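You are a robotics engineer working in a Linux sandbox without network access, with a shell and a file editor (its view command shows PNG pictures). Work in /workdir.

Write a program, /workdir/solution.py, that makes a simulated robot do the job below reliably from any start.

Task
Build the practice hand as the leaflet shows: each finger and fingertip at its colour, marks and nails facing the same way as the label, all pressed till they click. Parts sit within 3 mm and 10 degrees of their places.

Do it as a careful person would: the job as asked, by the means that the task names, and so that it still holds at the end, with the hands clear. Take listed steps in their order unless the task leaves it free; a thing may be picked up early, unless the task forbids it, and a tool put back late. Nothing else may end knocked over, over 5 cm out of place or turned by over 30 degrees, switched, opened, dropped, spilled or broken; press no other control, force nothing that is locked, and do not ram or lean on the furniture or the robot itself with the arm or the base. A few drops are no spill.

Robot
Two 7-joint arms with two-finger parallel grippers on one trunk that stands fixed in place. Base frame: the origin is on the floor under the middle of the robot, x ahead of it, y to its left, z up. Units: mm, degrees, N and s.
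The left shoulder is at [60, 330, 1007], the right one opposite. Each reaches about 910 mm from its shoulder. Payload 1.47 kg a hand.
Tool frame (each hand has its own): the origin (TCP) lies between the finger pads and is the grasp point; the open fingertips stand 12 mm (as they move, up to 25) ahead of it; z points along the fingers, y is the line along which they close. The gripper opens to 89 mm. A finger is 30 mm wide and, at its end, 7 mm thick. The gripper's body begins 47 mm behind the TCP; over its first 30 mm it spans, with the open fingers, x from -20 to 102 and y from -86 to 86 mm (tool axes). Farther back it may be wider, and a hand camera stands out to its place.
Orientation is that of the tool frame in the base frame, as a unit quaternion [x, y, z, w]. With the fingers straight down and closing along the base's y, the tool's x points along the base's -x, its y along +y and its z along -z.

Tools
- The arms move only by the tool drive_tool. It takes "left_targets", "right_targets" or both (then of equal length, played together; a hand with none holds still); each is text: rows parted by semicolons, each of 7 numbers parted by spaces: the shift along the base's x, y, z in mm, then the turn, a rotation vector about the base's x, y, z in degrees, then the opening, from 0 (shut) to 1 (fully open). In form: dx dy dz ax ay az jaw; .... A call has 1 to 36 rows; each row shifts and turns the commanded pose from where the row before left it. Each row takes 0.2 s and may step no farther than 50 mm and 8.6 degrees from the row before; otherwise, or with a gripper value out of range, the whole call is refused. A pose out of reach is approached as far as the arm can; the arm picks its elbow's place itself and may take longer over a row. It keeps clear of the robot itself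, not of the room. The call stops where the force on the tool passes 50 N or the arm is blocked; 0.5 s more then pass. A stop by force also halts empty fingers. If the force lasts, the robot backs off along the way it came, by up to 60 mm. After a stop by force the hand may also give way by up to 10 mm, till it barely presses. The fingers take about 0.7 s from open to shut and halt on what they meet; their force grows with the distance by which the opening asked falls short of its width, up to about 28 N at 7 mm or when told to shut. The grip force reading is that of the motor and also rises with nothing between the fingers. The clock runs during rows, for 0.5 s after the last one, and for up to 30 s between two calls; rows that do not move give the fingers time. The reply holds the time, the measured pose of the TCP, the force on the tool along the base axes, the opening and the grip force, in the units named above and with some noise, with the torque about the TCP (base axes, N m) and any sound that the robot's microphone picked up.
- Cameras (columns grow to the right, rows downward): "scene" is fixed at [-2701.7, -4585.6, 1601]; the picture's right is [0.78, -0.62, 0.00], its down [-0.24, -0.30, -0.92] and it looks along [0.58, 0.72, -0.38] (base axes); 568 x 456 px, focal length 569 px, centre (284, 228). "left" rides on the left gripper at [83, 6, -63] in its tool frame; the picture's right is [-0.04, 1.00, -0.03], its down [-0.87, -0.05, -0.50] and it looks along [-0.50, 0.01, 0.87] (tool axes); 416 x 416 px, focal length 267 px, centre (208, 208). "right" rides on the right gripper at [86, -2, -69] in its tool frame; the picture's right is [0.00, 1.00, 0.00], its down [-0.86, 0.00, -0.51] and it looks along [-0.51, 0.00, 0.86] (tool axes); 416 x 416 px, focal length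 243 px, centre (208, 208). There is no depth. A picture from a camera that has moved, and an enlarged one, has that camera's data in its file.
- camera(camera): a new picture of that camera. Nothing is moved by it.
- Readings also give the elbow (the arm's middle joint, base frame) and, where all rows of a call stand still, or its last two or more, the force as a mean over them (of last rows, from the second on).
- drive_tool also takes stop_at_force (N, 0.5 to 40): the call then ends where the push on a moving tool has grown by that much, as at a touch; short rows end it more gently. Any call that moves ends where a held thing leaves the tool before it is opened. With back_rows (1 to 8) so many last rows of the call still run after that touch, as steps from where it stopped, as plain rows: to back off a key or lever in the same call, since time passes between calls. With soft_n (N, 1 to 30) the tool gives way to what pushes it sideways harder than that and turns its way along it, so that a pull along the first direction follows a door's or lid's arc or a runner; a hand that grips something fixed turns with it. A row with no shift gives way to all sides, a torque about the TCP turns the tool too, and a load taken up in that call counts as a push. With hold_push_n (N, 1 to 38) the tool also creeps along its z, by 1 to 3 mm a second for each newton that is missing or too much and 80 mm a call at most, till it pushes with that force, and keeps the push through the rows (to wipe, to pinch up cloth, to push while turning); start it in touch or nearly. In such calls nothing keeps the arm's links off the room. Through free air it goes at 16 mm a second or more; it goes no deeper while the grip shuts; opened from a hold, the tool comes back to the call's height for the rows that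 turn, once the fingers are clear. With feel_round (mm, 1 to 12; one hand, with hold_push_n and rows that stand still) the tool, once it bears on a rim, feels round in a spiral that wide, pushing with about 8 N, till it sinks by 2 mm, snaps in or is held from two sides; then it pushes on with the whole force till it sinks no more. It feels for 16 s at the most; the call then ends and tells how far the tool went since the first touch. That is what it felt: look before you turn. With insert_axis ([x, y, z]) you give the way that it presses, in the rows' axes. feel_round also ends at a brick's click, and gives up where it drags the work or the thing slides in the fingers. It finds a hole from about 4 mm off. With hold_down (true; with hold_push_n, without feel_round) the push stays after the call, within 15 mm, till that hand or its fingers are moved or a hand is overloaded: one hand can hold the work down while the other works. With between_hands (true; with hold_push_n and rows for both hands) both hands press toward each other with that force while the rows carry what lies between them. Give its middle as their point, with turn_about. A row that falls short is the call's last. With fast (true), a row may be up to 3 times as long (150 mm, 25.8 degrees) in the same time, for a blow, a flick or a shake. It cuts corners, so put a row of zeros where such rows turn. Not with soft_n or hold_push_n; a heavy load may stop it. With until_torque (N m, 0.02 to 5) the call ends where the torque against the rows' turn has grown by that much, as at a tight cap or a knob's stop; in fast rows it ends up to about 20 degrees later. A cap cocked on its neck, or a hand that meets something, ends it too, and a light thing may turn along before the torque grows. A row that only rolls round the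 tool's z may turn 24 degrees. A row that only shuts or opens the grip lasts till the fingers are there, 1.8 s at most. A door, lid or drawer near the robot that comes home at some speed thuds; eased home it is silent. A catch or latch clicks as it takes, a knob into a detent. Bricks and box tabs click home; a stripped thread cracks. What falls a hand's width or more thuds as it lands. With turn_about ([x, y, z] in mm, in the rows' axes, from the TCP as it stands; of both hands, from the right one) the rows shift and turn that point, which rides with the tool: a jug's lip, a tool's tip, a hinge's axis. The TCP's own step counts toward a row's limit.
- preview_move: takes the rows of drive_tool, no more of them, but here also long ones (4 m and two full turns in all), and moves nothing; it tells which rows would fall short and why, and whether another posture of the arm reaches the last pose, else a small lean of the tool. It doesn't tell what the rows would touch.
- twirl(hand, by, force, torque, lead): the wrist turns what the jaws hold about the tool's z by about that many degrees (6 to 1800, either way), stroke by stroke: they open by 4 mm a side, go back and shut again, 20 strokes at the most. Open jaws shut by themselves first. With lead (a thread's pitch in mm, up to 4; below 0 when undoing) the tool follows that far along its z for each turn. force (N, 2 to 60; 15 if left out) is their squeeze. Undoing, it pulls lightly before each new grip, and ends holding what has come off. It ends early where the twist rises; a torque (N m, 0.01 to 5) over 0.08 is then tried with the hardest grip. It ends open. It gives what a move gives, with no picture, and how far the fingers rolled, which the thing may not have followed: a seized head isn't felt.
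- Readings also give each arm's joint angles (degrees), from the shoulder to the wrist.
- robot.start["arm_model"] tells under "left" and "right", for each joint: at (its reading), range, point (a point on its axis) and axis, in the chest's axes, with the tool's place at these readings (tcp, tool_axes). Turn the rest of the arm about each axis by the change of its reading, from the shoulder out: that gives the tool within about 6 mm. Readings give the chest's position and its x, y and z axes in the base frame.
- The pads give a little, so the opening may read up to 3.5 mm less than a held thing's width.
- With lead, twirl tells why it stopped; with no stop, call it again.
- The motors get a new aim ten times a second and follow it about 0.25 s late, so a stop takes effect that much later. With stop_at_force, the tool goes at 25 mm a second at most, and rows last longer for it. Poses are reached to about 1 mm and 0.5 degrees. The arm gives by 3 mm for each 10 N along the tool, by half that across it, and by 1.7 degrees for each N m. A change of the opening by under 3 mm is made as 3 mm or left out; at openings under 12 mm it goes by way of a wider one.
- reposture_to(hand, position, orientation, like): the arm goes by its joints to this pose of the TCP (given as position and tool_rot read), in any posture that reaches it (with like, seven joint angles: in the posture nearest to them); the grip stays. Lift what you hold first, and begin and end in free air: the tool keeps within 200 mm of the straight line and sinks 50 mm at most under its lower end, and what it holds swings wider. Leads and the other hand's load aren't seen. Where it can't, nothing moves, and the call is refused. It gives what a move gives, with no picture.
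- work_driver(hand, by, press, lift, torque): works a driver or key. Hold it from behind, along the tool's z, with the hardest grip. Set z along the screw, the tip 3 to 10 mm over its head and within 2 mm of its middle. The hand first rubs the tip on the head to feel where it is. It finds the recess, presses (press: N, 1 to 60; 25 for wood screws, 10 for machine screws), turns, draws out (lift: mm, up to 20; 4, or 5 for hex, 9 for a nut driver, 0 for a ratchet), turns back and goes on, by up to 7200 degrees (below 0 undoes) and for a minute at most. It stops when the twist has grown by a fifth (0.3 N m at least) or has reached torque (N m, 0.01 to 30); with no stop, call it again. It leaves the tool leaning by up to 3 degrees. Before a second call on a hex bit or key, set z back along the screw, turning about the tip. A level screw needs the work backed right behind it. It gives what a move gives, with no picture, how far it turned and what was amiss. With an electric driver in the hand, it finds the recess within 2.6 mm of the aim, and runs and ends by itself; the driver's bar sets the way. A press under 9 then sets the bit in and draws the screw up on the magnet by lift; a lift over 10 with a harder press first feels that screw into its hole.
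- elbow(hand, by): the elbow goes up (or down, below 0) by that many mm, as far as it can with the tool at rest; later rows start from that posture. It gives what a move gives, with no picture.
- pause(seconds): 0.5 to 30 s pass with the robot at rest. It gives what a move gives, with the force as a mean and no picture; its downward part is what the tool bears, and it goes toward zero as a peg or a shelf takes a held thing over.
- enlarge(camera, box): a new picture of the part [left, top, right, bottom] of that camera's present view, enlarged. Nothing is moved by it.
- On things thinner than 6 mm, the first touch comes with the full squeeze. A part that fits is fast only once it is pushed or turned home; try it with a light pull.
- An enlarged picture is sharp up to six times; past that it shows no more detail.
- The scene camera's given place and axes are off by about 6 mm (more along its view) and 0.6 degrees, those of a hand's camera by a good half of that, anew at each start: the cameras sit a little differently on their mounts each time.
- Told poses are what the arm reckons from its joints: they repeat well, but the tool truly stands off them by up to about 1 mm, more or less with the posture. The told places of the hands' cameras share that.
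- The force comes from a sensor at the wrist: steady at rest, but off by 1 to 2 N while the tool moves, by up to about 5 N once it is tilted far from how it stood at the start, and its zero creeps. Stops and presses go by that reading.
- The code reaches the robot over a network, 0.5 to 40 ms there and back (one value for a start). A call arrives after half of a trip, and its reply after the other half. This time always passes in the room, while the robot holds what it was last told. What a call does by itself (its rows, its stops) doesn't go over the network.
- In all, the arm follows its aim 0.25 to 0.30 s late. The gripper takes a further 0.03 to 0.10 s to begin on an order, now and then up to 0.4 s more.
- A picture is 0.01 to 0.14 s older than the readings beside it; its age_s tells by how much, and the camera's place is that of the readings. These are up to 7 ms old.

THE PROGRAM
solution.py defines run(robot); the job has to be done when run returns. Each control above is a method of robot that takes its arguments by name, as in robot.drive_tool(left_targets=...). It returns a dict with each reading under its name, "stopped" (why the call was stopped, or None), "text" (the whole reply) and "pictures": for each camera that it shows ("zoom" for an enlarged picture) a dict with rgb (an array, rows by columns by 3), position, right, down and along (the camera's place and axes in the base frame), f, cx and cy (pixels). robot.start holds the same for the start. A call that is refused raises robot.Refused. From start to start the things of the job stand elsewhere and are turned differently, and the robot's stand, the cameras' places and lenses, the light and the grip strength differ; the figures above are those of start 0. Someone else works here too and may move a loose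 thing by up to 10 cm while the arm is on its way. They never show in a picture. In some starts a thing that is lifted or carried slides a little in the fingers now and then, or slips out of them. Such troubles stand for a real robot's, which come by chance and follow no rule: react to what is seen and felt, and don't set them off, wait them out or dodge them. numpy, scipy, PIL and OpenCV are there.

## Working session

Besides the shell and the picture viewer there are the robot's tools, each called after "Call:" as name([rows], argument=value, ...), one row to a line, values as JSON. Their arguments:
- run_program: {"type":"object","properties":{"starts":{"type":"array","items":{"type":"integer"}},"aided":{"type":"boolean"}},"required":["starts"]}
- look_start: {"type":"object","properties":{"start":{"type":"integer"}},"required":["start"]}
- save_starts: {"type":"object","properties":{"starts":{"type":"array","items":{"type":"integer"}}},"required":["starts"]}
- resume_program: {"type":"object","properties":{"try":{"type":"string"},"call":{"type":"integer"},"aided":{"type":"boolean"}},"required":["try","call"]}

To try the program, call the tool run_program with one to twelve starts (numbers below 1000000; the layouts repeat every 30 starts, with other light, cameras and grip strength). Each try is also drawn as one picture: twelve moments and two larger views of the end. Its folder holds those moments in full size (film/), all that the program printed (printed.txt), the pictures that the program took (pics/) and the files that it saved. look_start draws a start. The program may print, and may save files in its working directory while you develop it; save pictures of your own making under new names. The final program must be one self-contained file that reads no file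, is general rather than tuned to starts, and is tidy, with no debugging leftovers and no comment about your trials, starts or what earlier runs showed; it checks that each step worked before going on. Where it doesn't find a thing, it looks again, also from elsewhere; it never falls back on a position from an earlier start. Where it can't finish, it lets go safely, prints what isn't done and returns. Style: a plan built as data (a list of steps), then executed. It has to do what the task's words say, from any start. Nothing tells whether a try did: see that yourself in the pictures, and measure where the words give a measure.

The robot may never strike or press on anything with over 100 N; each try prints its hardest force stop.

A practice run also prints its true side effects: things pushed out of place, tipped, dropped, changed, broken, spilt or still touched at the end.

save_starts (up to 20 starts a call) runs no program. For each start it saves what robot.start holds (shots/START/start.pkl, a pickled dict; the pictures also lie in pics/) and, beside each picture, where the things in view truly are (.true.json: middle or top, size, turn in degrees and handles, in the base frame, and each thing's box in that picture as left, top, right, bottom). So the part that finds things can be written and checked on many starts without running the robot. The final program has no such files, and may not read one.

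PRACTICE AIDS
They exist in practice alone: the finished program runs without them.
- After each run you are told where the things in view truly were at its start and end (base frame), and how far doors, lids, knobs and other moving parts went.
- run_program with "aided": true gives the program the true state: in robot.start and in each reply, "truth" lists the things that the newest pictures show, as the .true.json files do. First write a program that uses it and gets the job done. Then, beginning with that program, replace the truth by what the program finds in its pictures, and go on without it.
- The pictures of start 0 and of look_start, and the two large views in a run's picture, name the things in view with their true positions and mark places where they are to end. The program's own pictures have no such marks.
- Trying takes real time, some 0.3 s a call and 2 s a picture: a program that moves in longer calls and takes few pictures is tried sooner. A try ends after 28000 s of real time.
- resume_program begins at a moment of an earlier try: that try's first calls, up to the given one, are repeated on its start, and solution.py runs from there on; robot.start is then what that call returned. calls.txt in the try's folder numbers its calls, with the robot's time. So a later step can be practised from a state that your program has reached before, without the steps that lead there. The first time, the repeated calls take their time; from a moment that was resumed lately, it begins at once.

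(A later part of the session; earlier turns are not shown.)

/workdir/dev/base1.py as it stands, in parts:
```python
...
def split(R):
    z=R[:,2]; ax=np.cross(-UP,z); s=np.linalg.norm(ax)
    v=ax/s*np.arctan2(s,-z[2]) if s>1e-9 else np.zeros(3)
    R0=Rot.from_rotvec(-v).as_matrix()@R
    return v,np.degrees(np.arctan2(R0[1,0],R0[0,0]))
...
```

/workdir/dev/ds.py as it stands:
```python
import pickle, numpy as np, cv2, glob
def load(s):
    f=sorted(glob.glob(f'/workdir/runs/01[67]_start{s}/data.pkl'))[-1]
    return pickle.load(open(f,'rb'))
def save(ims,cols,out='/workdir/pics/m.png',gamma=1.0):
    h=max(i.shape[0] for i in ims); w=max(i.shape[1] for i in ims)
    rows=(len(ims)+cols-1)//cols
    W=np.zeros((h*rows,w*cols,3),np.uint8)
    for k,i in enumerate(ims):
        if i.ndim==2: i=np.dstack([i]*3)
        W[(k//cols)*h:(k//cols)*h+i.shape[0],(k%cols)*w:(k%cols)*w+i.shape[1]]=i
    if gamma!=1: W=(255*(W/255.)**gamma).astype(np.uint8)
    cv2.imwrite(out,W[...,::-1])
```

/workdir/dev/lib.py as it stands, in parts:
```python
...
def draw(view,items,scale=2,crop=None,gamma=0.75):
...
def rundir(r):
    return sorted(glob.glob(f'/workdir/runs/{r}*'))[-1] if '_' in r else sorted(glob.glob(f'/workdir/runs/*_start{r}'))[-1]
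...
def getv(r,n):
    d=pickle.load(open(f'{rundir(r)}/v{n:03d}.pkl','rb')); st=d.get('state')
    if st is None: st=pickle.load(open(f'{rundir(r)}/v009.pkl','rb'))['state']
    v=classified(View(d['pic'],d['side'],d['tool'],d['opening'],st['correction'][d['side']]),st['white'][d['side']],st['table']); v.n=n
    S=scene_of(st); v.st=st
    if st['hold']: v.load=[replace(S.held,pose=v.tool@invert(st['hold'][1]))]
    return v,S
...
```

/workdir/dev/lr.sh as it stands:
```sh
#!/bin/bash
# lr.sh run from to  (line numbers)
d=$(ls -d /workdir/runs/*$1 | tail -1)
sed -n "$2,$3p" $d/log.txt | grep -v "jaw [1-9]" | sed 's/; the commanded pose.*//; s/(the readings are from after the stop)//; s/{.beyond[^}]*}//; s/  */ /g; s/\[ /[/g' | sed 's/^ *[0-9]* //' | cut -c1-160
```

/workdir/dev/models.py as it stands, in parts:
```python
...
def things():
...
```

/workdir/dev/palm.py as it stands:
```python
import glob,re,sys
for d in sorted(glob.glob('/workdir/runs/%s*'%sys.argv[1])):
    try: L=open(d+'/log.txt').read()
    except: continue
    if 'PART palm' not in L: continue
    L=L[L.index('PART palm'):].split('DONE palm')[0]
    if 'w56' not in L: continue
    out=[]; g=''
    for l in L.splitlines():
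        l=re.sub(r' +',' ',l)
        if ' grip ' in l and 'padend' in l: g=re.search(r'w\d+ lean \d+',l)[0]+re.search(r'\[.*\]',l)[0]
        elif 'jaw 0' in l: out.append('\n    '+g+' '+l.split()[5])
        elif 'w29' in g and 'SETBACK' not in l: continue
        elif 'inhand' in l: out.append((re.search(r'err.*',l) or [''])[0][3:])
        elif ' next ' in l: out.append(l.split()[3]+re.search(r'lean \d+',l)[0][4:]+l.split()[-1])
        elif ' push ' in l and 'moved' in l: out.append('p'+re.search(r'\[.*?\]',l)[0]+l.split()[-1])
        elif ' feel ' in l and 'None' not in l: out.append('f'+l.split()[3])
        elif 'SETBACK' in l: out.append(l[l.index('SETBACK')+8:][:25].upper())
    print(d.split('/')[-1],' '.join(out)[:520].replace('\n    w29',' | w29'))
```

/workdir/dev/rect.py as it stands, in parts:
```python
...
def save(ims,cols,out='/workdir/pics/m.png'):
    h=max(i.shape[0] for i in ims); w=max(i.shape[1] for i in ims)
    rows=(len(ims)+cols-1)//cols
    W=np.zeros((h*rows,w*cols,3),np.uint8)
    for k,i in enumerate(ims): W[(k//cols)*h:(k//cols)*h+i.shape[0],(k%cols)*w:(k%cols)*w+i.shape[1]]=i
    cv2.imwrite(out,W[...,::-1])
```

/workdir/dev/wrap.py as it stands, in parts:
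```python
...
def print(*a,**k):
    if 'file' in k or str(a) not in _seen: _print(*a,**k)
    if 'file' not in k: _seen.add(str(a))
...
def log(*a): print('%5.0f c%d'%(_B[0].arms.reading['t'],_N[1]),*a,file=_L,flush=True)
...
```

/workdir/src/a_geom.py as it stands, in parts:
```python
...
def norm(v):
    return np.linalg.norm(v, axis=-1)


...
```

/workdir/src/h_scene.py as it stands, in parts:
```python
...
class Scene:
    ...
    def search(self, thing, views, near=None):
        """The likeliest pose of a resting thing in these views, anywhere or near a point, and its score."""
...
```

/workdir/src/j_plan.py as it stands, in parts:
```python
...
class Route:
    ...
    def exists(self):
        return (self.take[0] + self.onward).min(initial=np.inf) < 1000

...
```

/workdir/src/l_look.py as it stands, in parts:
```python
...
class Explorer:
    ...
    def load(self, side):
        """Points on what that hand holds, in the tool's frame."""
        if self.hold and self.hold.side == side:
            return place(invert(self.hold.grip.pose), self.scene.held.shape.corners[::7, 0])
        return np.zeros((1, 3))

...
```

Call:
run_program(starts=[42,45,46,47,64,74,91,97,100,104,106,99], aided=true)

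```text
start 42: the program ran to its end; ended at 422 s after 169 calls; force stops 0; side effects: none; picture: runs/036_start42/film.png
truly, at the start (base frame, mm): practice hand stand middle [640.0, 282.0, 777.0], turned -67.0 degrees; plastic palm middle [544.0, 430.0, 776.0], turned -91.0 degrees; plastic thumb middle [664.0, -82.0, 768.0], turned -93.0 degrees; plastic index finger middle [648.0, 138.0, 769.0], turned -169.0 degrees; plastic long finger middle [689.0, 89.0, 801.0], turned 87.0 degrees; plastic ring finger middle [704.0, -60.0, 798.0], turned 98.0 degrees; plastic little finger middle [658.0, 31.0, 768.0], turned -31.0 degrees; red fingertip middle [590.0, 92.0, 768.0], turned -135.0 degrees; yellow fingertip middle [555.0, -89.0, 762.0], turned -174.0 degrees; teal fingertip middle [552.0, 157.0, 762.0], turned -31.0 degrees; purple fingertip middle [586.0, -38.0, 768.0], turned -84.0 degrees; pink fingertip middle [571.0, 34.0, 768.0], turned -150.0 degrees; pink parts board middle [654.0, 35.0, 763.0], turned -84.0 degrees; cotton pad middle [844.0, -26.0, 757.0], its own corners [[811.0, 0.0, 757.0], [816.0, -50.0, 757.0], [876.0, -52.0, 757.0], [871.0, -2.0, 757.0]], 100% lying open; gel brush middle [765.0, 173.0, 758.0], turned -79.0 degrees; cotton pad middle [849.0, -95.0, 757.0], its own corners [[812.0, -75.0, 757.0], [826.0, -124.0, 757.0], [886.0, -115.0, 757.0], [872.0, -67.0, 757.0]], 100% lying open
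truly, at the end (base frame, mm): practice hand stand middle [640.0, 282.0, 777.0], turned -67.0 degrees; plastic palm middle [634.0, 297.0, 834.0], turned -67.0 degrees; plastic index finger middle [648.0, 138.0, 769.0], turned -169.0 degrees; plastic long finger middle [689.0, 89.0, 801.0], turned 87.0 degrees; plastic little finger middle [658.0, 31.0, 768.0], turned -31.0 degrees; red fingertip middle [590.0, 92.0, 768.0], turned -135.0 degrees; teal fingertip middle [552.0, 157.0, 762.0], turned -31.0 degrees; purple fingertip middle [586.0, -38.0, 768.0], turned -84.0 degrees; pink fingertip middle [571.0, 34.0, 768.0], turned -150.0 degrees; grey parts board middle [587.0, 471.0, 763.0], turned -110.0 degrees
real 591s cpu 75s 249MB

start 45: the program ran to its end; ended at 308 s after 115 calls; force stops 0; side effects: none; picture: runs/036_start45/film.png
truly, at the start (base frame, mm): practice hand stand middle [695.0, 114.0, 789.0], turned 165.0 degrees; plastic palm middle [644.0, 419.0, 789.0], turned -53.0 degrees; plastic thumb middle [779.0, -83.0, 775.0], turned 145.0 degrees; plastic index finger middle [720.0, -14.0, 781.0], turned -3.0 degrees; plastic long finger middle [703.0, -229.0, 813.0], turned 93.0 degrees; plastic ring finger middle [696.0, -79.0, 811.0], turned -87.0 degrees; plastic little finger middle [734.0, -159.0, 781.0], turned -140.0 degrees; red fingertip middle [617.0, -22.0, 780.0], turned 54.0 degrees; yellow fingertip middle [654.0, -204.0, 780.0], turned 62.0 degrees; teal fingertip middle [585.0, -130.0, 780.0], turned -83.0 degrees; purple fingertip middle [607.0, -201.0, 790.0], turned 96.0 degrees; pink fingertip middle [631.0, -58.0, 780.0], turned 123.0 degrees; pink parts board middle [658.0, -131.0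, 776.0], turned -87.0 degrees; grey parts board middle [690.0, 359.0, 775.0], turned -98.0 degrees
truly, at the end (base frame, mm): practice hand stand middle [655.0, 128.0, 789.0], turned 160.0 degrees; plastic palm middle [670.0, 122.0, 846.0], turned 160.0 degrees; plastic index finger middle [720.0, -14.0, 781.0], turned -3.0 degrees; plastic ring finger middle [696.0, -79.0, 811.0], turned -87.0 degrees; plastic little finger middle [734.0, -159.0, 781.0], turned -140.0 degrees; red fingertip middle [617.0, -22.0, 780.0], turned 54.0 degrees; teal fingertip middle [585.0, -130.0, 780.0], turned -83.0 degrees; pink fingertip middle [631.0, -58.0, 780.0], turned 123.0 degrees
truly, parts that move: acetone pump slides from 0 (shut) to 8 (open) mm: -0 at the start, -0 to -0 on the way, -0 at the end
real 516s cpu 71s 261MB

start 46: the program ran to its end; ended at 691 s after 279 calls; force stops 0; side effects: ph palm on the floor; picture: runs/036_start46/film.png
truly, at the start (base frame, mm): practice hand stand middle [681.0, 228.0, 792.0], turned -27.0 degrees; plastic palm middle [635.0, 453.0, 791.0], turned 50.0 degrees; plastic thumb middle [600.0, -169.0, 777.0], turned -4.0 degrees; plastic index finger middle [631.0, 112.0, 783.0], turned 41.0 degrees; plastic long finger middle [687.0, 60.0, 816.0], turned 103.0 degrees; plastic ring finger middle [722.0, -86.0, 813.0], turned 108.0 degrees; plastic little finger middle [699.0, 12.0, 806.0], turned -83.0 degrees; red fingertip middle [607.0, 30.0, 792.0], turned 115.0 degrees; teal fingertip middle [584.0, 97.0, 783.0], turned 95.0 degrees; pink fingertip middle [598.0, -17.0, 792.0], turned 96.0 degrees; grey parts board middle [623.0, 420.0, 778.0], turned -77.0 degrees; practice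 nail middle [831.0, 348.0, 780.0], turned -110.0 degrees; practice nail middle [821.0, 451.0, 780.0], turned -122.0 degrees
truly, at the end (base frame, mm): practice hand stand middle [681.0, 228.0, 792.0], turned -27.0 degrees; plastic palm middle [759.0, -82.0, 25.0], turned 13.0 degrees; plastic index finger middle [631.0, 112.0, 783.0], turned 41.0 degrees; plastic long finger middle [687.0, 60.0, 816.0], turned 103.0 degrees; plastic ring finger middle [722.0, -86.0, 813.0], turned 108.0 degrees; plastic little finger middle [699.0, 12.0, 806.0], turned -83.0 degrees; red fingertip middle [607.0, 30.0, 792.0], turned 115.0 degrees; teal fingertip middle [584.0, 97.0, 783.0], turned 95.0 degrees; pink fingertip middle [598.0, -17.0, 792.0], turned 96.0 degrees
truly, parts that move: pink curing lamp ten second button slides from 0 (shut) to 3 (open) mm: -0 at the start, -0 to -0 on the way, -0 at the end; pink curing lamp thirty second button slides from 0 (shut) to 3 (open) mm: -0 at the start, -0 to -0 on the way, -0 at the end; acetone pump slides from 0 (shut) to 8 (open) mm: -0 at the start, -0 to -0 on the way, -0 at the end
Stopped: the palm is nowhere to be seen. Not done: fit part palm
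real 783s cpu 119s 247MB

start 47: the program ran to its end; ended at 294 s after 117 calls; force stops 0; side effects: none; picture: runs/036_start47/film.png
truly, at the start (base frame, mm): practice hand stand middle [592.0, 92.0, 774.0], turned 76.0 degrees; plastic palm middle [697.0, 332.0, 774.0], turned -154.0 degrees; plastic thumb middle [564.0, -255.0, 760.0], turned -106.0 degrees; plastic index finger middle [622.0, -33.0, 766.0], turned -101.0 degrees; plastic long finger middle [716.0, -237.0, 798.0], turned 98.0 degrees; plastic ring finger middle [694.0, -88.0, 796.0], turned -82.0 degrees; plastic little finger middle [732.0, -154.0, 766.0], turned 164.0 degrees; red fingertip middle [606.0, -111.0, 765.0], turned -173.0 degrees; yellow fingertip middle [574.0, -66.0, 765.0], turned -140.0 degrees; teal fingertip middle [624.0, -182.0, 765.0], turned 83.0 degrees; purple fingertip middle [562.0, -173.0, 759.0], turned 110.0 degrees; pink fingertip middle [615.0, -229.0, 765.0], turned 138.0 degrees; grey parts board middle [674.0, 280.0, 760.0], turned -98.0 degrees; pink parts board middle [662.0, -144.0, 761.0], turned -82.0 degrees
truly, at the end (base frame, mm): practice hand stand middle [656.0, 115.0, 774.0], turned 76.0 degrees; plastic palm middle [652.0, 99.0, 831.0], turned 76.0 degrees; plastic index finger middle [622.0, -33.0, 766.0], turned -101.0 degrees; plastic ring finger middle [694.0, -88.0, 796.0], turned -82.0 degrees; plastic little finger middle [732.0, -154.0, 766.0], turned 164.0 degrees; red fingertip middle [606.0, -111.0, 765.0], turned -173.0 degrees; yellow fingertip middle [574.0, -66.0, 765.0], turned -140.0 degrees; teal fingertip middle [624.0, -182.0, 765.0], turned 83.0 degrees; purple fingertip middle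 [562.0, -173.0, 759.0], turned 110.0 degrees
palm: the stand has moved
real 525s cpu 74s 248MB

start 64: the program ran to its end; ended at 551 s after 231 calls; force stops 0; side effects: none; picture: runs/036_start64/film.png
truly, at the start (base frame, mm): practice hand stand middle [541.0, 75.0, 791.0], turned 48.0 degrees; plastic palm middle [763.0, 304.0, 785.0], turned -152.0 degrees; plastic thumb middle [565.0, -275.0, 782.0], turned 113.0 degrees; plastic index finger middle [580.0, -129.0, 809.0], turned -96.0 degrees; plastic long finger middle [622.0, -103.0, 815.0], turned 60.0 degrees; plastic ring finger middle [505.0, -261.0, 811.0], turned -115.0 degrees; plastic little finger middle [607.0, -196.0, 782.0], turned 137.0 degrees; red fingertip middle [564.0, -32.0, 782.0], turned -142.0 degrees; yellow fingertip middle [528.0, -148.0, 782.0], turned 114.0 degrees; teal fingertip middle [469.0, -236.0, 782.0], turned 24.0 degrees; purple fingertip middle [486.0, -178.0, 791.0], turned 73.0 degrees; pink fingertip middle [513.0, -63.0, 782.0], turned -171.0 degrees; pink parts board middle [538.0, -172.0, 777.0], turned -119.0 degrees; grey parts board middle [644.0, 306.0, 777.0], turned -99.0 degrees; cotton pad middle [717.0, -279.0, 771.0], its own corners [[694.0, -244.0, 770.0], [683.0, -292.0, 770.0], [740.0, -314.0, 771.0], [751.0, -265.0, 771.0]], 100% lying open; cotton pad middle [700.0, -346.0, 771.0], its own corners [[671.0, -315.0, 770.0], [669.0, -366.0, 770.0], [729.0, -377.0, 770.0], [731.0, -326.0, 770.0]], 100% lying open
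truly, at the end (base frame, mm): practice hand stand middle [571.0, 49.0, 791.0], turned 48.0 degrees; plastic palm middle [560.0, 37.0, 848.0], turned 48.0 degrees; plastic thumb middle [565.0, -275.0, 782.0], turned 113.0 degrees; plastic index finger middle [580.0, -129.0, 809.0], turned -96.0 degrees; plastic long finger middle [622.0, -103.0, 815.0], turned 60.0 degrees; plastic ring finger middle [505.0, -261.0, 811.0], turned -115.0 degrees; plastic little finger middle [607.0, -196.0, 782.0], turned 137.0 degrees; red fingertip middle [564.0, -32.0, 782.0], turned -142.0 degrees; yellow fingertip middle [528.0, -148.0, 782.0], turned 114.0 degrees; teal fingertip middle [469.0, -236.0, 782.0], turned 24.0 degrees; pink fingertip middle [513.0, -63.0, 782.0], turned -171.0 degrees
palm: the palm is no longer in the grip
palm: its place is taken
palm: the stand has moved
real 727s cpu 90s 252MB

start 74: the program ran to its end; ended at 420 s after 162 calls; force stops 0; side effects: none; picture: runs/036_start74/film.png
truly, at the start (base frame, mm): practice hand stand middle [698.0, 1.0, 790.0], turned -69.0 degrees; plastic palm middle [749.0, 256.0, 790.0], turned -111.0 degrees; plastic thumb middle [533.0, -321.0, 782.0], turned 65.0 degrees; plastic index finger middle [627.0, -120.0, 782.0], turned 130.0 degrees; plastic long finger middle [632.0, -329.0, 814.0], turned -101.0 degrees; plastic ring finger middle [661.0, -181.0, 812.0], turned 88.0 degrees; plastic little finger middle [687.0, -226.0, 782.0], turned -47.0 degrees; red fingertip middle [547.0, -191.0, 781.0], turned -27.0 degrees; yellow fingertip middle [561.0, -130.0, 781.0], turned -69.0 degrees; teal fingertip middle [605.0, -207.0, 781.0], turned -106.0 degrees; purple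 fingertip middle [537.0, -238.0, 781.0], turned -142.0 degrees; pink fingertip middle [587.0, -261.0, 781.0], turned -152.0 degrees; pink parts board middle [612.0, -223.0, 777.0], turned -101.0 degrees; instrument tray middle [689.0, -569.0, 782.0], turned -55.0 degrees; cotton pad middle [780.0, -403.0, 771.0], its own corners [[751.0, -373.0, 770.0], [749.0, -423.0, 770.0], [809.0, -434.0, 770.0], [811.0, -384.0, 770.0]], 100% lying open
truly, at the end (base frame, mm): practice hand stand middle [652.0, -4.0, 790.0], turned -76.0 degrees; plastic palm middle [648.0, 12.0, 847.0], turned -76.0 degrees; plastic thumb middle [533.0, -321.0, 782.0], turned 65.0 degrees; plastic index finger middle [627.0, -120.0, 782.0], turned 130.0 degrees; plastic ring finger middle [661.0, -181.0, 812.0], turned 88.0 degrees; plastic little finger middle [687.0, -226.0, 782.0], turned -47.0 degrees; red fingertip middle [547.0, -191.0, 781.0], turned -27.0 degrees; yellow fingertip middle [561.0, -130.0, 781.0], turned -69.0 degrees; teal fingertip middle [605.0, -207.0, 781.0], turned -106.0 degrees; purple fingertip middle [537.0, -238.0, 781.0], turned -142.0 degrees
real 626s cpu 84s 254MB

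start 91: the program ran to its end; ended at 238 s after 87 calls; force stops 0; side effects: none; picture: runs/036_start91/film.png
truly, at the start (base frame, mm): practice hand stand middle [607.0, 75.0, 785.0], turned -157.0 degrees; plastic palm middle [572.0, 364.0, 784.0], turned -26.0 degrees; plastic thumb middle [515.0, -56.0, 776.0], turned 49.0 degrees; plastic index finger middle [657.0, -77.0, 776.0], turned -9.0 degrees; plastic long finger middle [643.0, -268.0, 809.0], turned -85.0 degrees; plastic ring finger middle [630.0, -119.0, 806.0], turned -92.0 degrees; plastic little finger middle [664.0, -154.0, 776.0], turned -151.0 degrees; red fingertip middle [583.0, -125.0, 776.0], turned 158.0 degrees; yellow fingertip middle [577.0, -291.0, 776.0], turned -130.0 degrees; teal fingertip middle [608.0, -264.0, 776.0], turned 124.0 degrees; purple fingertip middle [594.0, -85.0, 776.0], turned -1.0 degrees; pink fingertip middle [475.0, -227.0, 770.0], turned -177.0 degrees; pink parts board middle [594.0, -172.0, 771.0], turned -85.0 degrees; grey parts board middle [619.0, 306.0, 771.0], turned -87.0 degrees; gel brush middle [731.0, -47.0, 766.0], turned -89.0 degrees; gel brush middle [763.0, -32.0, 766.0], turned -89.0 degrees
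truly, at the end (base frame, mm): practice hand stand middle [607.0, 75.0, 785.0], turned -157.0 degrees; plastic palm middle [622.0, 81.0, 842.0], turned -157.0 degrees; plastic thumb middle [515.0, -56.0, 776.0], turned 49.0 degrees; plastic index finger middle [657.0, -77.0, 776.0], turned -9.0 degrees; plastic long finger middle [643.0, -268.0, 809.0], turned -85.0 degrees; plastic ring finger middle [630.0, -119.0, 806.0], turned -92.0 degrees; plastic little finger middle [664.0, -154.0, 776.0], turned -151.0 degrees; red fingertip middle [583.0, -125.0, 776.0], turned 158.0 degrees; yellow fingertip middle [577.0, -291.0, 776.0], turned -130.0 degrees; teal fingertip middle [608.0, -264.0, 776.0], turned 124.0 degrees; purple fingertip middle [594.0, -85.0, 776.0], turned -1.0 degrees; pink fingertip middle [475.0, -227.0, 770.0], turned -177.0 degrees; practice hand leaflet middle [580.0, 650.0, 894.0], turned -90.0 degrees
truly, parts that move: acetone pump slides from 0 (shut) to 8 (open) mm: -0 at the start, -0 to -0 on the way, -0 at the end
real 479s cpu 68s 251MB

start 97: the program ran to its end; ended at 5871 s after 2294 calls; force stops 4, the hardest at 66 N; side effects: old polish tipped; ph right tipped; ph left tipped; bar buffer on the floor; ph right on the floor; ph left on the floor; picture: runs/036_start97/film.png
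truly, at the start (base frame, mm): practice hand stand middle [618.0, 196.0, 781.0], turned -68.0 degrees; plastic palm middle [530.0, 466.0, 781.0], turned -148.0 degrees; plastic thumb middle [717.0, -146.0, 773.0], turned -29.0 degrees; plastic index finger middle [674.0, 91.0, 773.0], turned -166.0 degrees; plastic ring finger middle [660.0, 27.0, 803.0], turned -79.0 degrees; red fingertip middle [609.0, 24.0, 772.0], turned 146.0 degrees; teal fingertip middle [548.0, 40.0, 772.0], turned 163.0 degrees; purple fingertip middle [568.0, -8.0, 772.0], turned 121.0 degrees; grey parts board middle [556.0, 407.0, 767.0], turned -69.0 degrees; gel brush middle [721.0, 141.0, 763.0], turned -85.0 degrees; pink parts board middle [630.0, -30.0, 768.0], turned -79.0 degrees; practice nail middle [667.0, 442.0, 770.0], turned -91.0 degrees
truly, at the end (base frame, mm): practice hand stand middle [577.0, 538.0, 781.0], turned -121.0 degrees; plastic palm middle [623.0, -720.0, 15.0], turned -31.0 degrees; plastic index finger middle [621.0, 265.0, 767.0], turned -55.0 degrees; plastic long finger middle [432.0, -218.0, 7.0], turned -68.0 degrees; plastic ring finger middle [466.0, 51.0, 767.0], turned -123.0 degrees; plastic little finger middle [187.0, -240.0, 7.0], turned 48.0 degrees; red fingertip middle [-1088.0, 448.0, 7.0], turned 2.0 degrees; teal fingertip middle [732.0, -391.0, 7.0], turned 80.0 degrees; purple fingertip middle [89.0, 266.0, 7.0], turned 146.0 degrees; practice nail middle [504.0, 567.0, 770.0], turned 48.0 degrees; long practice nail middle [446.0, 660.0, 770.0], turned 16.0 degrees; practice nail middle [530.0, 604.0, 770.0], turned -128.0 degrees
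truly, parts that move: pink curing lamp sixty second button slides from 0 (shut) to 3 (open) mm: -0 at the start, -0 to -0 on the way, -0 at the end; acetone pump slides from 0 (shut) to 8 (open) mm: -0 at the start, -0 to 3.3 on the way, -0 at the end; pink curing lamp thirty second button slides from 0 (shut) to 3 (open) mm: -0 at the start, -0 to -0 on the way, -0 at the end; drill bit turns from 0 (shut) to 360 (open) degrees: 0 at the start, 0 to 0.4 on the way, 0.4 at the end; shaker cup turns from 0 (shut) to 360 (open) degrees: 0 at the start, 0 to 0 on the way, -0 at the end; pink curing lamp ten second button slides from 0 (shut) to 3 (open) mm: -0 at the start, -0 to -0 on the way, -0 at the end; shaker start button slides from 0 (shut) to 3 (open) mm: -0 at the start, -0 to -0 on the way, -0 at the end; nail drill switch turns from -12 (shut) to 12 (open) degrees: -12 at the start, -12 to -12 on the way, -12 at the end
palm: there was no room to take it
palm: the left arm did not get there (stopped in row 34 (left hand): the force on the tool passed its limit at 62 N (the readings are from after the stop); the commanded pose is now the measured one)
palm: the left arm did not get there (None)
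palm: the pads met something on their way down
palm: the grip missed it
Stopped: the palm is nowhere to be seen. Not done: fit part palm
real 5817s cpu 851s 294MB

start 100: the program ran to its end; ended at 363 s after 137 calls; force stops 0; side effects: none; picture: runs/036_start100/film.png
truly, at the start (base frame, mm): practice hand stand middle [711.0, 72.0, 792.0], turned -80.0 degrees; plastic palm middle [736.0, 368.0, 791.0], turned 15.0 degrees; plastic thumb middle [635.0, -180.0, 783.0], turned 108.0 degrees; plastic index finger middle [691.0, -72.0, 811.0], turned -89.0 degrees; plastic long finger middle [695.0, -272.0, 816.0], turned 91.0 degrees; plastic ring finger middle [692.0, -122.0, 813.0], turned -98.0 degrees; plastic little finger middle [787.0, -111.0, 777.0], turned 32.0 degrees; red fingertip middle [596.0, -90.0, 783.0], turned 127.0 degrees; yellow fingertip middle [600.0, -305.0, 783.0], turned 11.0 degrees; teal fingertip middle [648.0, -91.0, 783.0], turned 137.0 degrees; purple fingertip middle [539.0, -248.0, 777.0], turned 57.0 degrees; pink fingertip middle [565.0, -179.0, 783.0], turned -114.0 degrees; grey parts board middle [711.0, 326.0, 778.0], turned -158.0 degrees; pink parts board middle [653.0, -173.0, 778.0], turned -89.0 degrees
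truly, at the end (base frame, mm): practice hand stand middle [674.0, 85.0, 792.0], turned -81.0 degrees; plastic palm middle [672.0, 101.0, 849.0], turned -81.0 degrees; plastic thumb middle [635.0, -180.0, 783.0], turned 108.0 degrees; plastic ring finger middle [692.0, -122.0, 813.0], turned -98.0 degrees; red fingertip middle [596.0, -90.0, 783.0], turned 127.0 degrees; teal fingertip middle [648.0, -91.0, 783.0], turned 137.0 degrees; purple fingertip middle [539.0, -248.0, 777.0], turned 57.0 degrees; pink fingertip middle [565.0, -179.0, 783.0], turned -114.0 degrees
truly, parts that move: acetone pump slides from 0 (shut) to 8 (open) mm: -0 at the start, -0 to -0 on the way, -0 at the end
real 562s cpu 69s 247MB

start 104: the program ran to its end; ended at 569 s after 233 calls; force stops 0; side effects: none; picture: runs/036_start104/film.png
truly, at the start (base frame, mm): practice hand stand middle [698.0, 1.0, 790.0], turned -69.0 degrees; plastic palm middle [749.0, 256.0, 790.0], turned -111.0 degrees; plastic thumb middle [533.0, -321.0, 782.0], turned 65.0 degrees; plastic index finger middle [627.0, -120.0, 782.0], turned 130.0 degrees; plastic long finger middle [632.0, -329.0, 814.0], turned -101.0 degrees; plastic ring finger middle [661.0, -181.0, 812.0], turned 88.0 degrees; plastic little finger middle [687.0, -226.0, 782.0], turned -47.0 degrees; red fingertip middle [547.0, -191.0, 781.0], turned -27.0 degrees; yellow fingertip middle [561.0, -130.0, 781.0], turned -69.0 degrees; teal fingertip middle [605.0, -207.0, 781.0], turned -106.0 degrees; purple fingertip middle [537.0, -238.0, 781.0], turned -142.0 degrees; pink fingertip middle [587.0, -261.0, 781.0], turned -152.0 degrees; pink parts board middle [612.0, -223.0, 777.0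], turned -101.0 degrees
truly, at the end (base frame, mm): practice hand stand middle [649.0, -1.0, 790.0], turned -79.0 degrees; plastic palm middle [647.0, 14.0, 847.0], turned -79.0 degrees; plastic index finger middle [627.0, -120.0, 782.0], turned 130.0 degrees; plastic ring finger middle [661.0, -181.0, 812.0], turned 88.0 degrees; plastic little finger middle [687.0, -226.0, 782.0], turned -47.0 degrees; red fingertip middle [547.0, -191.0, 781.0], turned -27.0 degrees; yellow fingertip middle [561.0, -130.0, 781.0], turned -69.0 degrees; teal fingertip middle [605.0, -207.0, 781.0], turned -106.0 degrees; purple fingertip middle [537.0, -238.0, 781.0], turned -142.0 degrees; pink fingertip middle [587.0, -261.0, 781.0], turned -152.0 degrees
real 716s cpu 89s 258MB

start 106: the program ran to its end; ended at 286 s after 113 calls; force stops 0; side effects: none; picture: runs/036_start106/film.png
truly, at the start (base frame, mm): practice hand stand middle [681.0, 228.0, 792.0], turned -27.0 degrees; plastic palm middle [635.0, 453.0, 791.0], turned 50.0 degrees; plastic thumb middle [600.0, -169.0, 777.0], turned -4.0 degrees; plastic index finger middle [631.0, 112.0, 783.0], turned 41.0 degrees; plastic long finger middle [687.0, 60.0, 816.0], turned 103.0 degrees; plastic ring finger middle [722.0, -86.0, 813.0], turned 108.0 degrees; plastic little finger middle [699.0, 12.0, 806.0], turned -83.0 degrees; red fingertip middle [607.0, 30.0, 792.0], turned 115.0 degrees; yellow fingertip middle [603.0, -46.0, 783.0], turned 94.0 degrees; teal fingertip middle [584.0, 97.0, 783.0], turned 95.0 degrees; purple fingertip middle [613.0, -89.0, 783.0], turned -128.0 degrees; pink fingertip middle [598.0, -17.0, 792.0], turned 96.0 degrees; grey parts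 board middle [623.0, 420.0, 778.0], turned -77.0 degrees; pink parts board middle [660.0, 2.0, 778.0], turned -77.0 degrees
truly, at the end (base frame, mm): practice hand stand middle [681.0, 228.0, 792.0], turned -27.0 degrees; plastic palm middle [667.0, 235.0, 849.0], turned -27.0 degrees; plastic index finger middle [631.0, 112.0, 783.0], turned 41.0 degrees; plastic long finger middle [687.0, 60.0, 816.0], turned 103.0 degrees; teal fingertip middle [584.0, 97.0, 783.0], turned 95.0 degrees
real 493s cpu 67s 247MB

start 99: the program ran to its end; ended at 357 s after 145 calls; force stops 0; side effects: gel brush was pushed out of place; picture: runs/036_start99/film.png
truly, at the start (base frame, mm): practice hand stand middle [529.0, 186.0, 784.0], turned -31.0 degrees; plastic palm middle [488.0, 408.0, 782.0], turned -41.0 degrees; plastic thumb middle [551.0, -21.0, 776.0], turned -73.0 degrees; plastic index finger middle [657.0, 62.0, 804.0], turned -97.0 degrees; plastic long finger middle [632.0, -137.0, 808.0], turned -97.0 degrees; plastic ring finger middle [651.0, 12.0, 806.0], turned -97.0 degrees; plastic little finger middle [672.0, -64.0, 776.0], turned 154.0 degrees; red fingertip middle [531.0, -103.0, 775.0], turned 55.0 degrees; yellow fingertip middle [559.0, 82.0, 775.0], turned -148.0 degrees; teal fingertip middle [620.0, 28.0, 775.0], turned -55.0 degrees; purple fingertip middle [535.0, -69.0, 785.0], turned -116.0 degrees; pink fingertip middle [507.0, -52.0, 770.0], turned -14.0 degrees; pink parts board middle [605.0, -33.0, 771.0], turned -97.0 degrees; grey parts board middle [575.0, 389.0, 770.0], turned -85.0 degrees; gel brush middle [696.0, 185.0, 766.0], turned -101.0 degrees; practice nail middle [692.0, 360.0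, 772.0], turned -91.0 degrees
truly, at the end (base frame, mm): practice hand stand middle [529.0, 186.0, 784.0], turned -31.0 degrees; plastic palm middle [516.0, 194.0, 841.0], turned -31.0 degrees; plastic thumb middle [551.0, -21.0, 776.0], turned -75.0 degrees; plastic index finger middle [682.0, 118.0, 770.0], turned 83.0 degrees; plastic long finger middle [632.0, -137.0, 808.0], turned -97.0 degrees; plastic little finger middle [672.0, -65.0, 776.0], turned 154.0 degrees; red fingertip middle [531.0, -103.0, 775.0], turned 54.0 degrees; yellow fingertip middle [553.0, 69.0, 775.0], turned -155.0 degrees; teal fingertip middle [623.0, 19.0, 776.0], turned -42.0 degrees; purple fingertip middle [535.0, -70.0, 785.0], turned -117.0 degrees; pink fingertip middle [508.0, -52.0, 770.0], turned -14.0 degrees; grey parts board middle [575.0, 389.0, 770.0], turned -85.0 degrees
truly, parts that move: pink curing lamp sixty second button slides from 0 (shut) to 3 (open) mm: -0 at the start, -0 to -0 on the way, -0 at the end; pink curing lamp thirty second button slides from 0 (shut) to 3 (open) mm: -0 at the start, -0 to -0 on the way, -0 at the end
palm: its place is taken
real 595s cpu 78s 253MB
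```

```bash
cd /workdir; export OMP_NUM_THREADS=1; python3 dev/palm.py '036' | cut -c1-200 | head -70
```

```text
036_start100 
    w56 lean 19[ -0. -10.5 7.4] 58.0 [-1 -1 1] spot 19low [ 0 -1 0] f-3.7 
    w56 lean 39[-0. -0.6 4. ] 55.9 [ 0 -1 0] spot 51high [ 0 0 -1] f5.6 f5.5  | w29 lean 7[-5. 0. 87.7] 28.8
036_start104 
    w56 lean 19[ -0. -10.5 7.4] 57.5 [1 0 0] spot 20high [ 0 -1 0] f-4.5 
    w56 lean 32[-0. -2.6 5.6] 56.4 [1 0 0] spot 60high [ 1 -1 1] f7.3 f7.4 
    w56 lean 28[-0. -6.6 15.8] 55.9 [1 0 1] spot 27low [-1 -2 0] f3.5 
    w56 lean 32[-0. -2.6 5.6] 56.4 [-1 -2 0] spot 62high [ 1 -2 0] f7.6 f7.5 
    w56 lean 38[-0. -0.6 4. ] 55.9 [-1 1 -1] spot 51high [-1 -1 -1] f6.3 f6.2  | w29 lean 5[-5. 0. 87.7] 28.3
036_start106 
    w56 lean 34[-0. -2.6 5.6] 56.4 [-1 -1 0] spot 60high [-1 0 0] f6.2 f6.0  | w29 lean 0[-5. 0. 87.7] 28.3
036_start42 
    w56 lean 4[ -0. -10.5 12. ] 58.4 [0 1 0] spot 5high [-1 -1 0] f-2.4 
    w56 lean 32[-0. -2.6 5.6] 56.0 [-1 1 0] spot 60high [1 0 0] f7.2 f7.3 
    w56 lean 11[ -0. -10.5 13.4] 58.4 [ 0 -1 0] spot 10high [-1 0 -1] f2.1 
    w56 lean 33[-0. -2.6 5.6] 56.0 [-2 1 -1] spot 60high [ 1 0 -2] f6.9 f6.8  | w29 lean 0[ 5. -0. 87.7] 28.5
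036_start45 
    w56 lean 34[-0. -2.6 5.6] 56.0 [ 1 0 -1] spot 61high [ 1 -1 -2] f4.7 f4.6  | w29 lean 0[ 5. -0. 87.7] 28.4
036_start46 
    w56 lean 34[-0. -2.6 5.6] 56.3 [-2 0 0] spot 62high [-1 0 -1] f5.3 f5.2
036_start47 
    w56 lean 4[-0. -6.5 12. ] 59.2 [ 1 -1 -1] spot 5high [ 0 -3 1] f-3.0 
    w56 lean 40[-0. -0.6 4. ] 56.1 [-1 -1 -2] spot 51high [ 0 -1 -1] f7.8 f7.7  | w29 lean 0[-5. 0. 87.7] 28.5 THE STAND HAS MOVED
036_start64 
    w56 lean 17[ -0. -10.5 7.4] 57.6 [1 0 0] spot 16high [ 0 -1 -1] f-2.2 
    w56 lean 38[-0. -0.6 4. ] 56.1 [ 0 -1 0] p[-0.1 0.6 24.6]36.3 THE PALM IS NO LONGER IN  THE PALM IS NO LONGER IN  
    w56 lean 30[-0. -6.6 3.3] 56.1 [ 0 -1 0] spot 60high [-1 0 0] f17.7 f18.5 ITS PLACE IS TAKEN spot 63high [0 0 0] f10.1 f10.1 
    w56 lean 10[ -0. -10.5 13.4] 58.1 [-1 0 1] spot 10low [-1 1 1] f-0.1 f-1.5 
    w56 lean 13[ -0. -14.5 12. ] 57.2 [-1 0 1] spot 14high [1 0 0] f9.9 f10.7 
    w56 lean 42[-0. -0.6 4. ] 56.1 [
036_start74 
    w56 lean 19[ -0. -10.5 7.4] 56.9 [1 1 0] spot 19high [ 0 -1 -2] f-2.3 
    w56 lean 40[-0. -0.6 4. ] 55.9 [ 0 -1 -1] spot 51high [ 1 0 -2] f7.0 f7.3  | w29 lean 0[-5. 0. 87.7] 28.3
036_start91 
    w56 lean 42[-0. -0.6 4. ] 56.0 [-1 2 1] spot 51high [ 2 0 -1] f7.5 f7.6  | w29 lean 3[ 5. -0. 87.7] 28.3
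036_start97 
    w56 lean 5[-0. -6.5 12. ] 58.0 [2 0 0] spot 5high [1 1 0] f1.3 
    w56 lean 42[-0. -0.6 4. ] 56.0 [2 2 0] spot 53high [ 0 -1 -3] f6.6 f6.6 
    w56 lean 34[-0. -2.6 5.6] 56.0 [ 2 2 -1] spot 60high [ 0 -1 -2] f7.6 f7.6 THE LEFT ARM DID NOT GET  THERE WAS NO ROOM TO TAKE THE LEFT ARM DID NOT GET  p[ -0.8 312.1 -10.9]67.9 THE LEFT ARM DID NO
036_start99 
    w56 lean 45[-0. -4.6 0.9] 56.3 [-1 1 -1] spot 50high [-1 -4 -1] f10.8 f10.8 
    w56 lean 33[0. 5.1 6.4] 56.0 [-1 1 -1] spot 32high [ 0 1 -1] f4.9 f4.8 
    w56 lean 36[0. 1.1 2.4] 56.0 [-1 1 1] spot 46high [-1 1 1] f19.8 f19.7 ITS PLACE IS TAKEN spot 45high [0 0 0] f7.7 f7.9  | w29 lean 0[ 5. -0. 87.7] 28.5
```

```bash
cd /workdir; n=$(grep -n "PART palm" runs/036_start97/log.txt | cut -d: -f1); dev/lr.sh 036_start97 1 5; dev/lr.sh 036_start97 $n $((n+50)) | cut -c1-125
```

```text
c24 see v8 rack 0.46 [630.1 -30.5 756.7] z[0 0 100] yaw-79 err[0 0 -2]
c24 see v8 stand 0.73 [619.5 195.3 758.1] z[0 0 100] yaw-69 
c24 see v8 palm 0.78 [547.4 411.1 782. ] z[-53 84 -6] yaw-148 err[2 1 -3]
c24 see v8 palm board 0.63 [556.2 408.3 756.3] z[0 0 100] yaw-69 
c27 REPOSTURE [25 30 0 73 0 77 -15] got [24 30 1 73 0 77 -15] [622.9, 70.7, 985.8] 
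c38 PART palm
c38 HUNT palm [531.6 467.1 778.1]
c40 REPOSTURE [17 -29 -18 104 -15 100 1] got [17 -29 -18 104 -15 100 1] [373.6, 421.7, 1199.5] 
c41 REPOSTURE [-19 -3 0 88 0 95 -18] got [-16 -3 -2 88 0 95 -19] [486.3, 474.1, 1160.8] 
c47 see v17 palm 0.79 d[-0.2 3.1 -0.8] r[0.6 -0. -0.5] err[2 1 0]
c47 grip left w56 lean 4 twist -69 padend [-0. -6.5 12. ] total 15.6
c49 see v18 palm 0.66 d[0.1 0.4 -0.1] r[0.4 -0.2 -0.3] err[2 1 0]
c49 grip left w56 lean 5 twist -69 padend [-0. -6.5 12. ] total 15.6
c52 feel None off [0.2 -0.7 0.3] F [0. 0. -0.1]
c54 jaw 0 -> 58.0 F [0.6 -0.6 -0.1]
c55 inhand v19 0.52 d[-0. -0. 0.5] r[-0.2 0.3 -0.5] err[2 0 0]
c57 next spot [558.3 152.9 778.5] z[-86 -50 -8] yaw-60 lean 5 twist 50 cam high
c59 inhand v20 0.52 d[0. 0.6 0.2] r[0.4 0. -0.3] err[1 1 0]
c60 feel 1.3 off [-0.3 -0.2 1.3] F [0.4 0.1 -0.2]
c62 HUNT palm [501.8 139.2 773.9]
c69 see v23 palm 0.77 d[0.3 0.9 0.7] r[-0.5 0.4 -0.1] err[0 0 0]
c69 grip left w56 lean 42 twist -128 padend [-0. -0.6 4. ] total 9.9
c71 see v24 palm 0.54 d[-0.1 -0. -0.5] r[-0.1 0.4 -0.1] err[1 0 0]
c71 grip left w56 lean 42 twist -128 padend [-0. -0.6 4. ] total 9.9
c74 feel None off [-0.1 -0. -0. ] F [-0.6 -0.2 -0.1]
c76 jaw 0 -> 56.0 F [0.3 -0.5 -0.4]
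c77 inhand v25 0.50 d[-0.7 -0.1 -0.4] r[0.7 0.5 -0.1] err[2 2 0]
c79 next spot [515. 270. 757.2] z[0 0 100] yaw-30 lean 53 twist -115 cam high
c81 inhand v26 0.48 d[0.6 -0. -0.4] r[0.1 -0.2 0. ] err[0 -1 -3]
c82 feel 6.6 off [0.2 0.3 6.6] F [0.1 0.8 -0.4]
c83 feel 6.6 off [0.2 0.3 6.6] F [0.5 0.9 -0.1]
c85 grip left w29 lean 0 twist -22 padend [5. -0. 87.7] total 0.6
c87 see v27 palm -0.26 REJECTED d[1.8 -1.5 0.5] r[-0.6 -0.5 -0.6] err[44 60 39]
c87 HUNT palm [500.8 278.2 813.2]
c94 see v30 palm -0.22 REJECTED d[-0.3 -0. 3. ] r[1.4 -0.9 0.1] err[41 61 41]
c94 see v30 palm 0.74 d[-4.2 -18.1 21.7] r[93.8 -2.2 -1.9] err[0 1 0]
c94 grip left w56 lean 34 twist -111 padend [-0. -2.6 5.6] total 9.9
c96 see v31 palm 0.63 d[0.3 -0.3 -1.2] r[0.3 -0.2 1.8] err[1 2 -1]
c96 grip left w56 lean 34 twist -111 padend [-0. -2.6 5.6] total 10.0
c99 feel None off [0.7 0. 0.8] F [-0.3 0. -0.2]
c101 jaw 0 -> 56.0 F [0. 0. -0.2]
c102 inhand v32 0.55 d[0.1 0.6 -0.3] r[0.8 0.3 -1.7] err[2 2 -1]
c104 next spot [510. 125. 757.2] z[0 0 100] yaw0 lean 60 twist -66 cam high
c106 inhand v33 0.59 d[0.1 -0.2 0.3] r[-0.2 0. -0.2] err[0 -1 -2]
c107 feel 7.6 off [0.1 -0.3 7.6] F [0.4 1. -0.8]
c108 feel 7.6 off [-0.3 0.1 7.6] F [0.5 0.9 -0.6]
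c110 ! ['heard: thud, thud, thud']
c110 grip left w29 lean 0 twist 25 padend [-5. 0. 87.7] total 0.6
```

```bash
cd /workdir; n=$(grep -n "PART palm" runs/036_start97/log.txt | cut -d: -f1); dev/lr.sh 036_start97 $((n+51)) 2000 | grep -v "REJECTED\|REPOST" | cut -c1-135 | head -48; echo; n=$(grep -n "no longer" runs/036_start64/log.txt | head -1| cut -d: -f1); dev/lr.sh 036_start64 $((n-9)) $((n+4))
```

```text
c114 HUNT palm [493.6 125. 813.2]
c121 see v37 palm 0.42 d[-6.1 446. 12.5] r[22.7 -16. -10.1] err[-152 1275 800]
c129 see v41 palm board 0.73 d[0.6 0.3 0.5] r[-0. -0. -0.2] 
c129 HUNT palm [471.5 554.8 815.5]
c145 see v48 palm board 0.62 d[0.6 -0.4 1. ] r[0. 0. -0.1] 
c148 STOP None stopped in row 14 (left hand): the force on the tool passed its limit at 50 N 
c148 push None stopped in row 14 (left hand): the force on the tool passed its limit at 50 N 
c148 SETBACK the left arm did not get there (stopped in row 14 (left hand): the force on the tool passed its limit at 50 N 
c226 see v85 palm 0.52 d[-44.7 -9.2 35.2] r[-119.9 44.3 -30. ] err[-138 1326 764]
c226 SETBACK there was no room to take it
c229 HUNT palm [485.5 605.8 779.1]
c250 STOP None stopped in row 9 (left hand): the force on the tool passed its limit at 66 N 
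c250 push None stopped in row 9 (left hand): the force on the tool passed its limit at 66 N 
c250 SETBACK the left arm did not get there (stopped in row 9 (left hand): the force on the tool passed its limit at 66 N 
c268 see v104 palm 0.41 d[-87. -10.1 94.6] r[24.1 -140.9 -17.6] err[-203 1393 766]
c268 grip left w56 lean 35 twist -38 padend [-0. 6.6 15.8] total 18.3
c270 STOP None stopped in row 34 (left hand): the force on the tool passed its limit at 62 N 
c270 push None stopped in row 34 (left hand): the force on the tool passed its limit at 62 N 
c270 SETBACK the left arm did not get there (stopped in row 34 (left hand): the force on the tool passed its limit at 62 N 
c271 HUNT palm [420.3 672.8 780.7]
c284 SETBACK the left arm did not get there (None)
c285 SETBACK the left arm did not get there (None)
c317 see v124 palm 0.45 d[-22.8 -24. -29.8] r[8.5 -122.8 -6.7] err[-75 1339 770]
c317 grip left w56 lean 47 twist -92 padend [-0. 2.6 5.6] total 10.3
c322 HUNT palm [548.3 619.3 785.1]
c355 SETBACK the left arm did not get there (None)
c356 SETBACK the left arm did not get there (None)
c357 SETBACK the left arm did not get there (None)
c385 see v153 palm 0.42 d[-242.4 27.2 -43.1] r[3.4 -3.5 -13.2] err[107 1512 759]
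c390 SETBACK the left arm did not get there (None)
c391 HUNT palm [730.3 792.1 774. ]
c403 SETBACK the left arm did not get there (None)
c404 SETBACK the left arm did not get there (None)
c431 STOP None stopped in row 9 (left hand): the force on the tool passed its limit at 58 N 
c431 push None stopped in row 9 (left hand): the force on the tool passed its limit at 58 N 
c431 SETBACK the left arm did not get there (stopped in row 9 (left hand): the force on the tool passed its limit at 58 N 
c494 see v203 palm 0.41 d[353.6 30.6 284.5] r[33.8 -129.8 104.1] err[-66 1106 805]
c494 grip left w29 lean 5 twist 7 padend [-5. 0. 87.7] total 0.6
c498 HUNT palm [556.8 386.3 819.9]
c515 see v211 palm board 0.30 d[150.9 -183. -1.1] r[0. 0. -119.4] 
c527 see v217 palm 0.42 d[72.3 -163.3 22.6] r[-72.1 -43.9 52.5] err[1 965 784]
c527 grip left w56 lean 5 twist -5 padend [-0. 10.5 7.4] total 15.0
c529 HUNT palm [624.3 244.7 799.1]
c561 see v234 palm 0.42 d[-55.4 7.9 -86.5] r[63.4 38.6 -40.7] err[109 900 805]
c561 grip left w29 lean 13 twist 36 padend [-5. 0. 87.7] total 0.9
c564 HUNT palm [732.3 180.2 819.6]
c594 STOP None stopped in row 19 (left hand): the arm was blocked (hand on something outside)
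c594 push None stopped in row 19 (left hand): the arm was blocked (hand on something outside)

c70 grip left w56 lean 38 twist 108 padend [-0. -0.6 4. ] total 9.7
c72 see v24 palm 0.62 d[0.3 -0.2 -0.1] r[-0.4 -0.4 0.4] err[1 -1 0]
c72 grip left w56 lean 38 twist 108 padend [-0. -0.6 4. ] total 9.7
c75 feel None off [0.3 0.3 -0.2] F [0.2 0.1 0.4]
c77 jaw 0 -> 56.1 F [-0.4 0.1 2. ]
c78 inhand v25 0.31 d[0.7 -1.7 1.1] r[-1.1 0.1 -0.7] err[0 -1 0]
c80 STOP None stopped in row 5 (left hand): the held thing left the tool
c80 push None stopped in row 5 (left hand): the held thing left the tool
c80 SETBACK the palm is no longer in the grip
c81 SETBACK the palm is no longer in the grip
c81 HUNT palm [634. 134.2 846.4]
c88 see v28 palm 0.76 d[-7.5 0.5 -10.7] r[0.8 7.3 0.1] err[1 0 0]
```

```bash
cd /workdir; export OMP_NUM_THREADS=1; cat > dev/t_wrist.py <<'E'
exec(open('/workdir/dev/lib.py').read())
import re
CASES=[]
for d in sorted(glob.glob('/workdir/runs/03[2-5]*')):
    if not os.path.exists(d+'/log.txt'): continue
    L=open(d+'/log.txt').read().splitlines(); on=False; first=True
    for l in L:
        if ' next ' in l: on=' next stand' in l
        if on and 'inhand' in l and first:
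            n=int(re.search(r'v(\d+)',l)[1])
            if os.path.exists(f'{d}/v{n:03d}.pkl'): CASES.append((d.split('/')[-1],n)); first=False
E
cat > /tmp/t.py <<'E'
exec(open('/workdir/dev/t_wrist.py').read())
print(CASES); ims=[]
for r,n in [c for c in CASES if c[0][9:] in ('45','48','63','99','42','104')][:6]:
    for m in (n-1,n):
        v,S=getv(r,m); im=draw(v,[(t.shape,t.pose) for t in [S.things['stand']]+v.load],1); cv2.putText(im,r[9:],(4,18),0,.6,(255,255,0),2); ims.append(im)
save(ims,4)
for r in ('036_start47','036_start64','034_start63'):
    last=None
    for f in sorted(glob.glob(rundir(r)+'/v*.pkl')):
        d=pickle.load(open(f,'rb')); t=d['truth'].get('practice hand stand')
        if t and (last is None or norm(np.subtract(t['centre'],last))>5): print(r,f[-8:],t['centre'],d['tool'][:3,3].round(), 'prev',pf if last else '')
        if t: last=t['centre']; pf=(f[-8:],d['tool'][:3,3].round())
E
python3 /tmp/t.py
```

```text
[('034_start42', 21), ('034_start45', 30), ('034_start46', 26), ('034_start47', 27), ('034_start48', 21), ('034_start63', 21), ('034_start64', 27), ('034_start65', 24), ('034_start66', 30), ('034_start68', 24), ('034_start74', 27), ('035_start100', 33), ('035_start104', 30), ('035_start106', 28), ('035_start107', 27), ('035_start75', 24), ('035_start90', 21), ('035_start91', 21), ('035_start97', 27), ('035_start99', 21)]
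036_start47 v001.pkl [592.0, 92.0, 774.0] [ 541.   65. 1095.] prev 
036_start47 v021.pkl [656.0, 115.0, 774.0] [556. 200. 949.] prev ('v020.pkl', array([538., 193., 824.]))
036_start64 v001.pkl [541.0, 75.0, 791.0] [ 539.   63. 1096.] prev 
036_start64 v021.pkl [571.0, 49.0, 791.0] [607. 159. 966.] prev ('v020.pkl', array([636., 129., 833.]))
034_start63 v001.pkl [614.0, -6.0, 786.0] [ 542.   74. 1087.] prev 
034_start63 v022.pkl [651.0, -35.0, 786.0] [ 635.   14. 1031.] prev ('v021.pkl', array([594.,  -1., 842.]))
```

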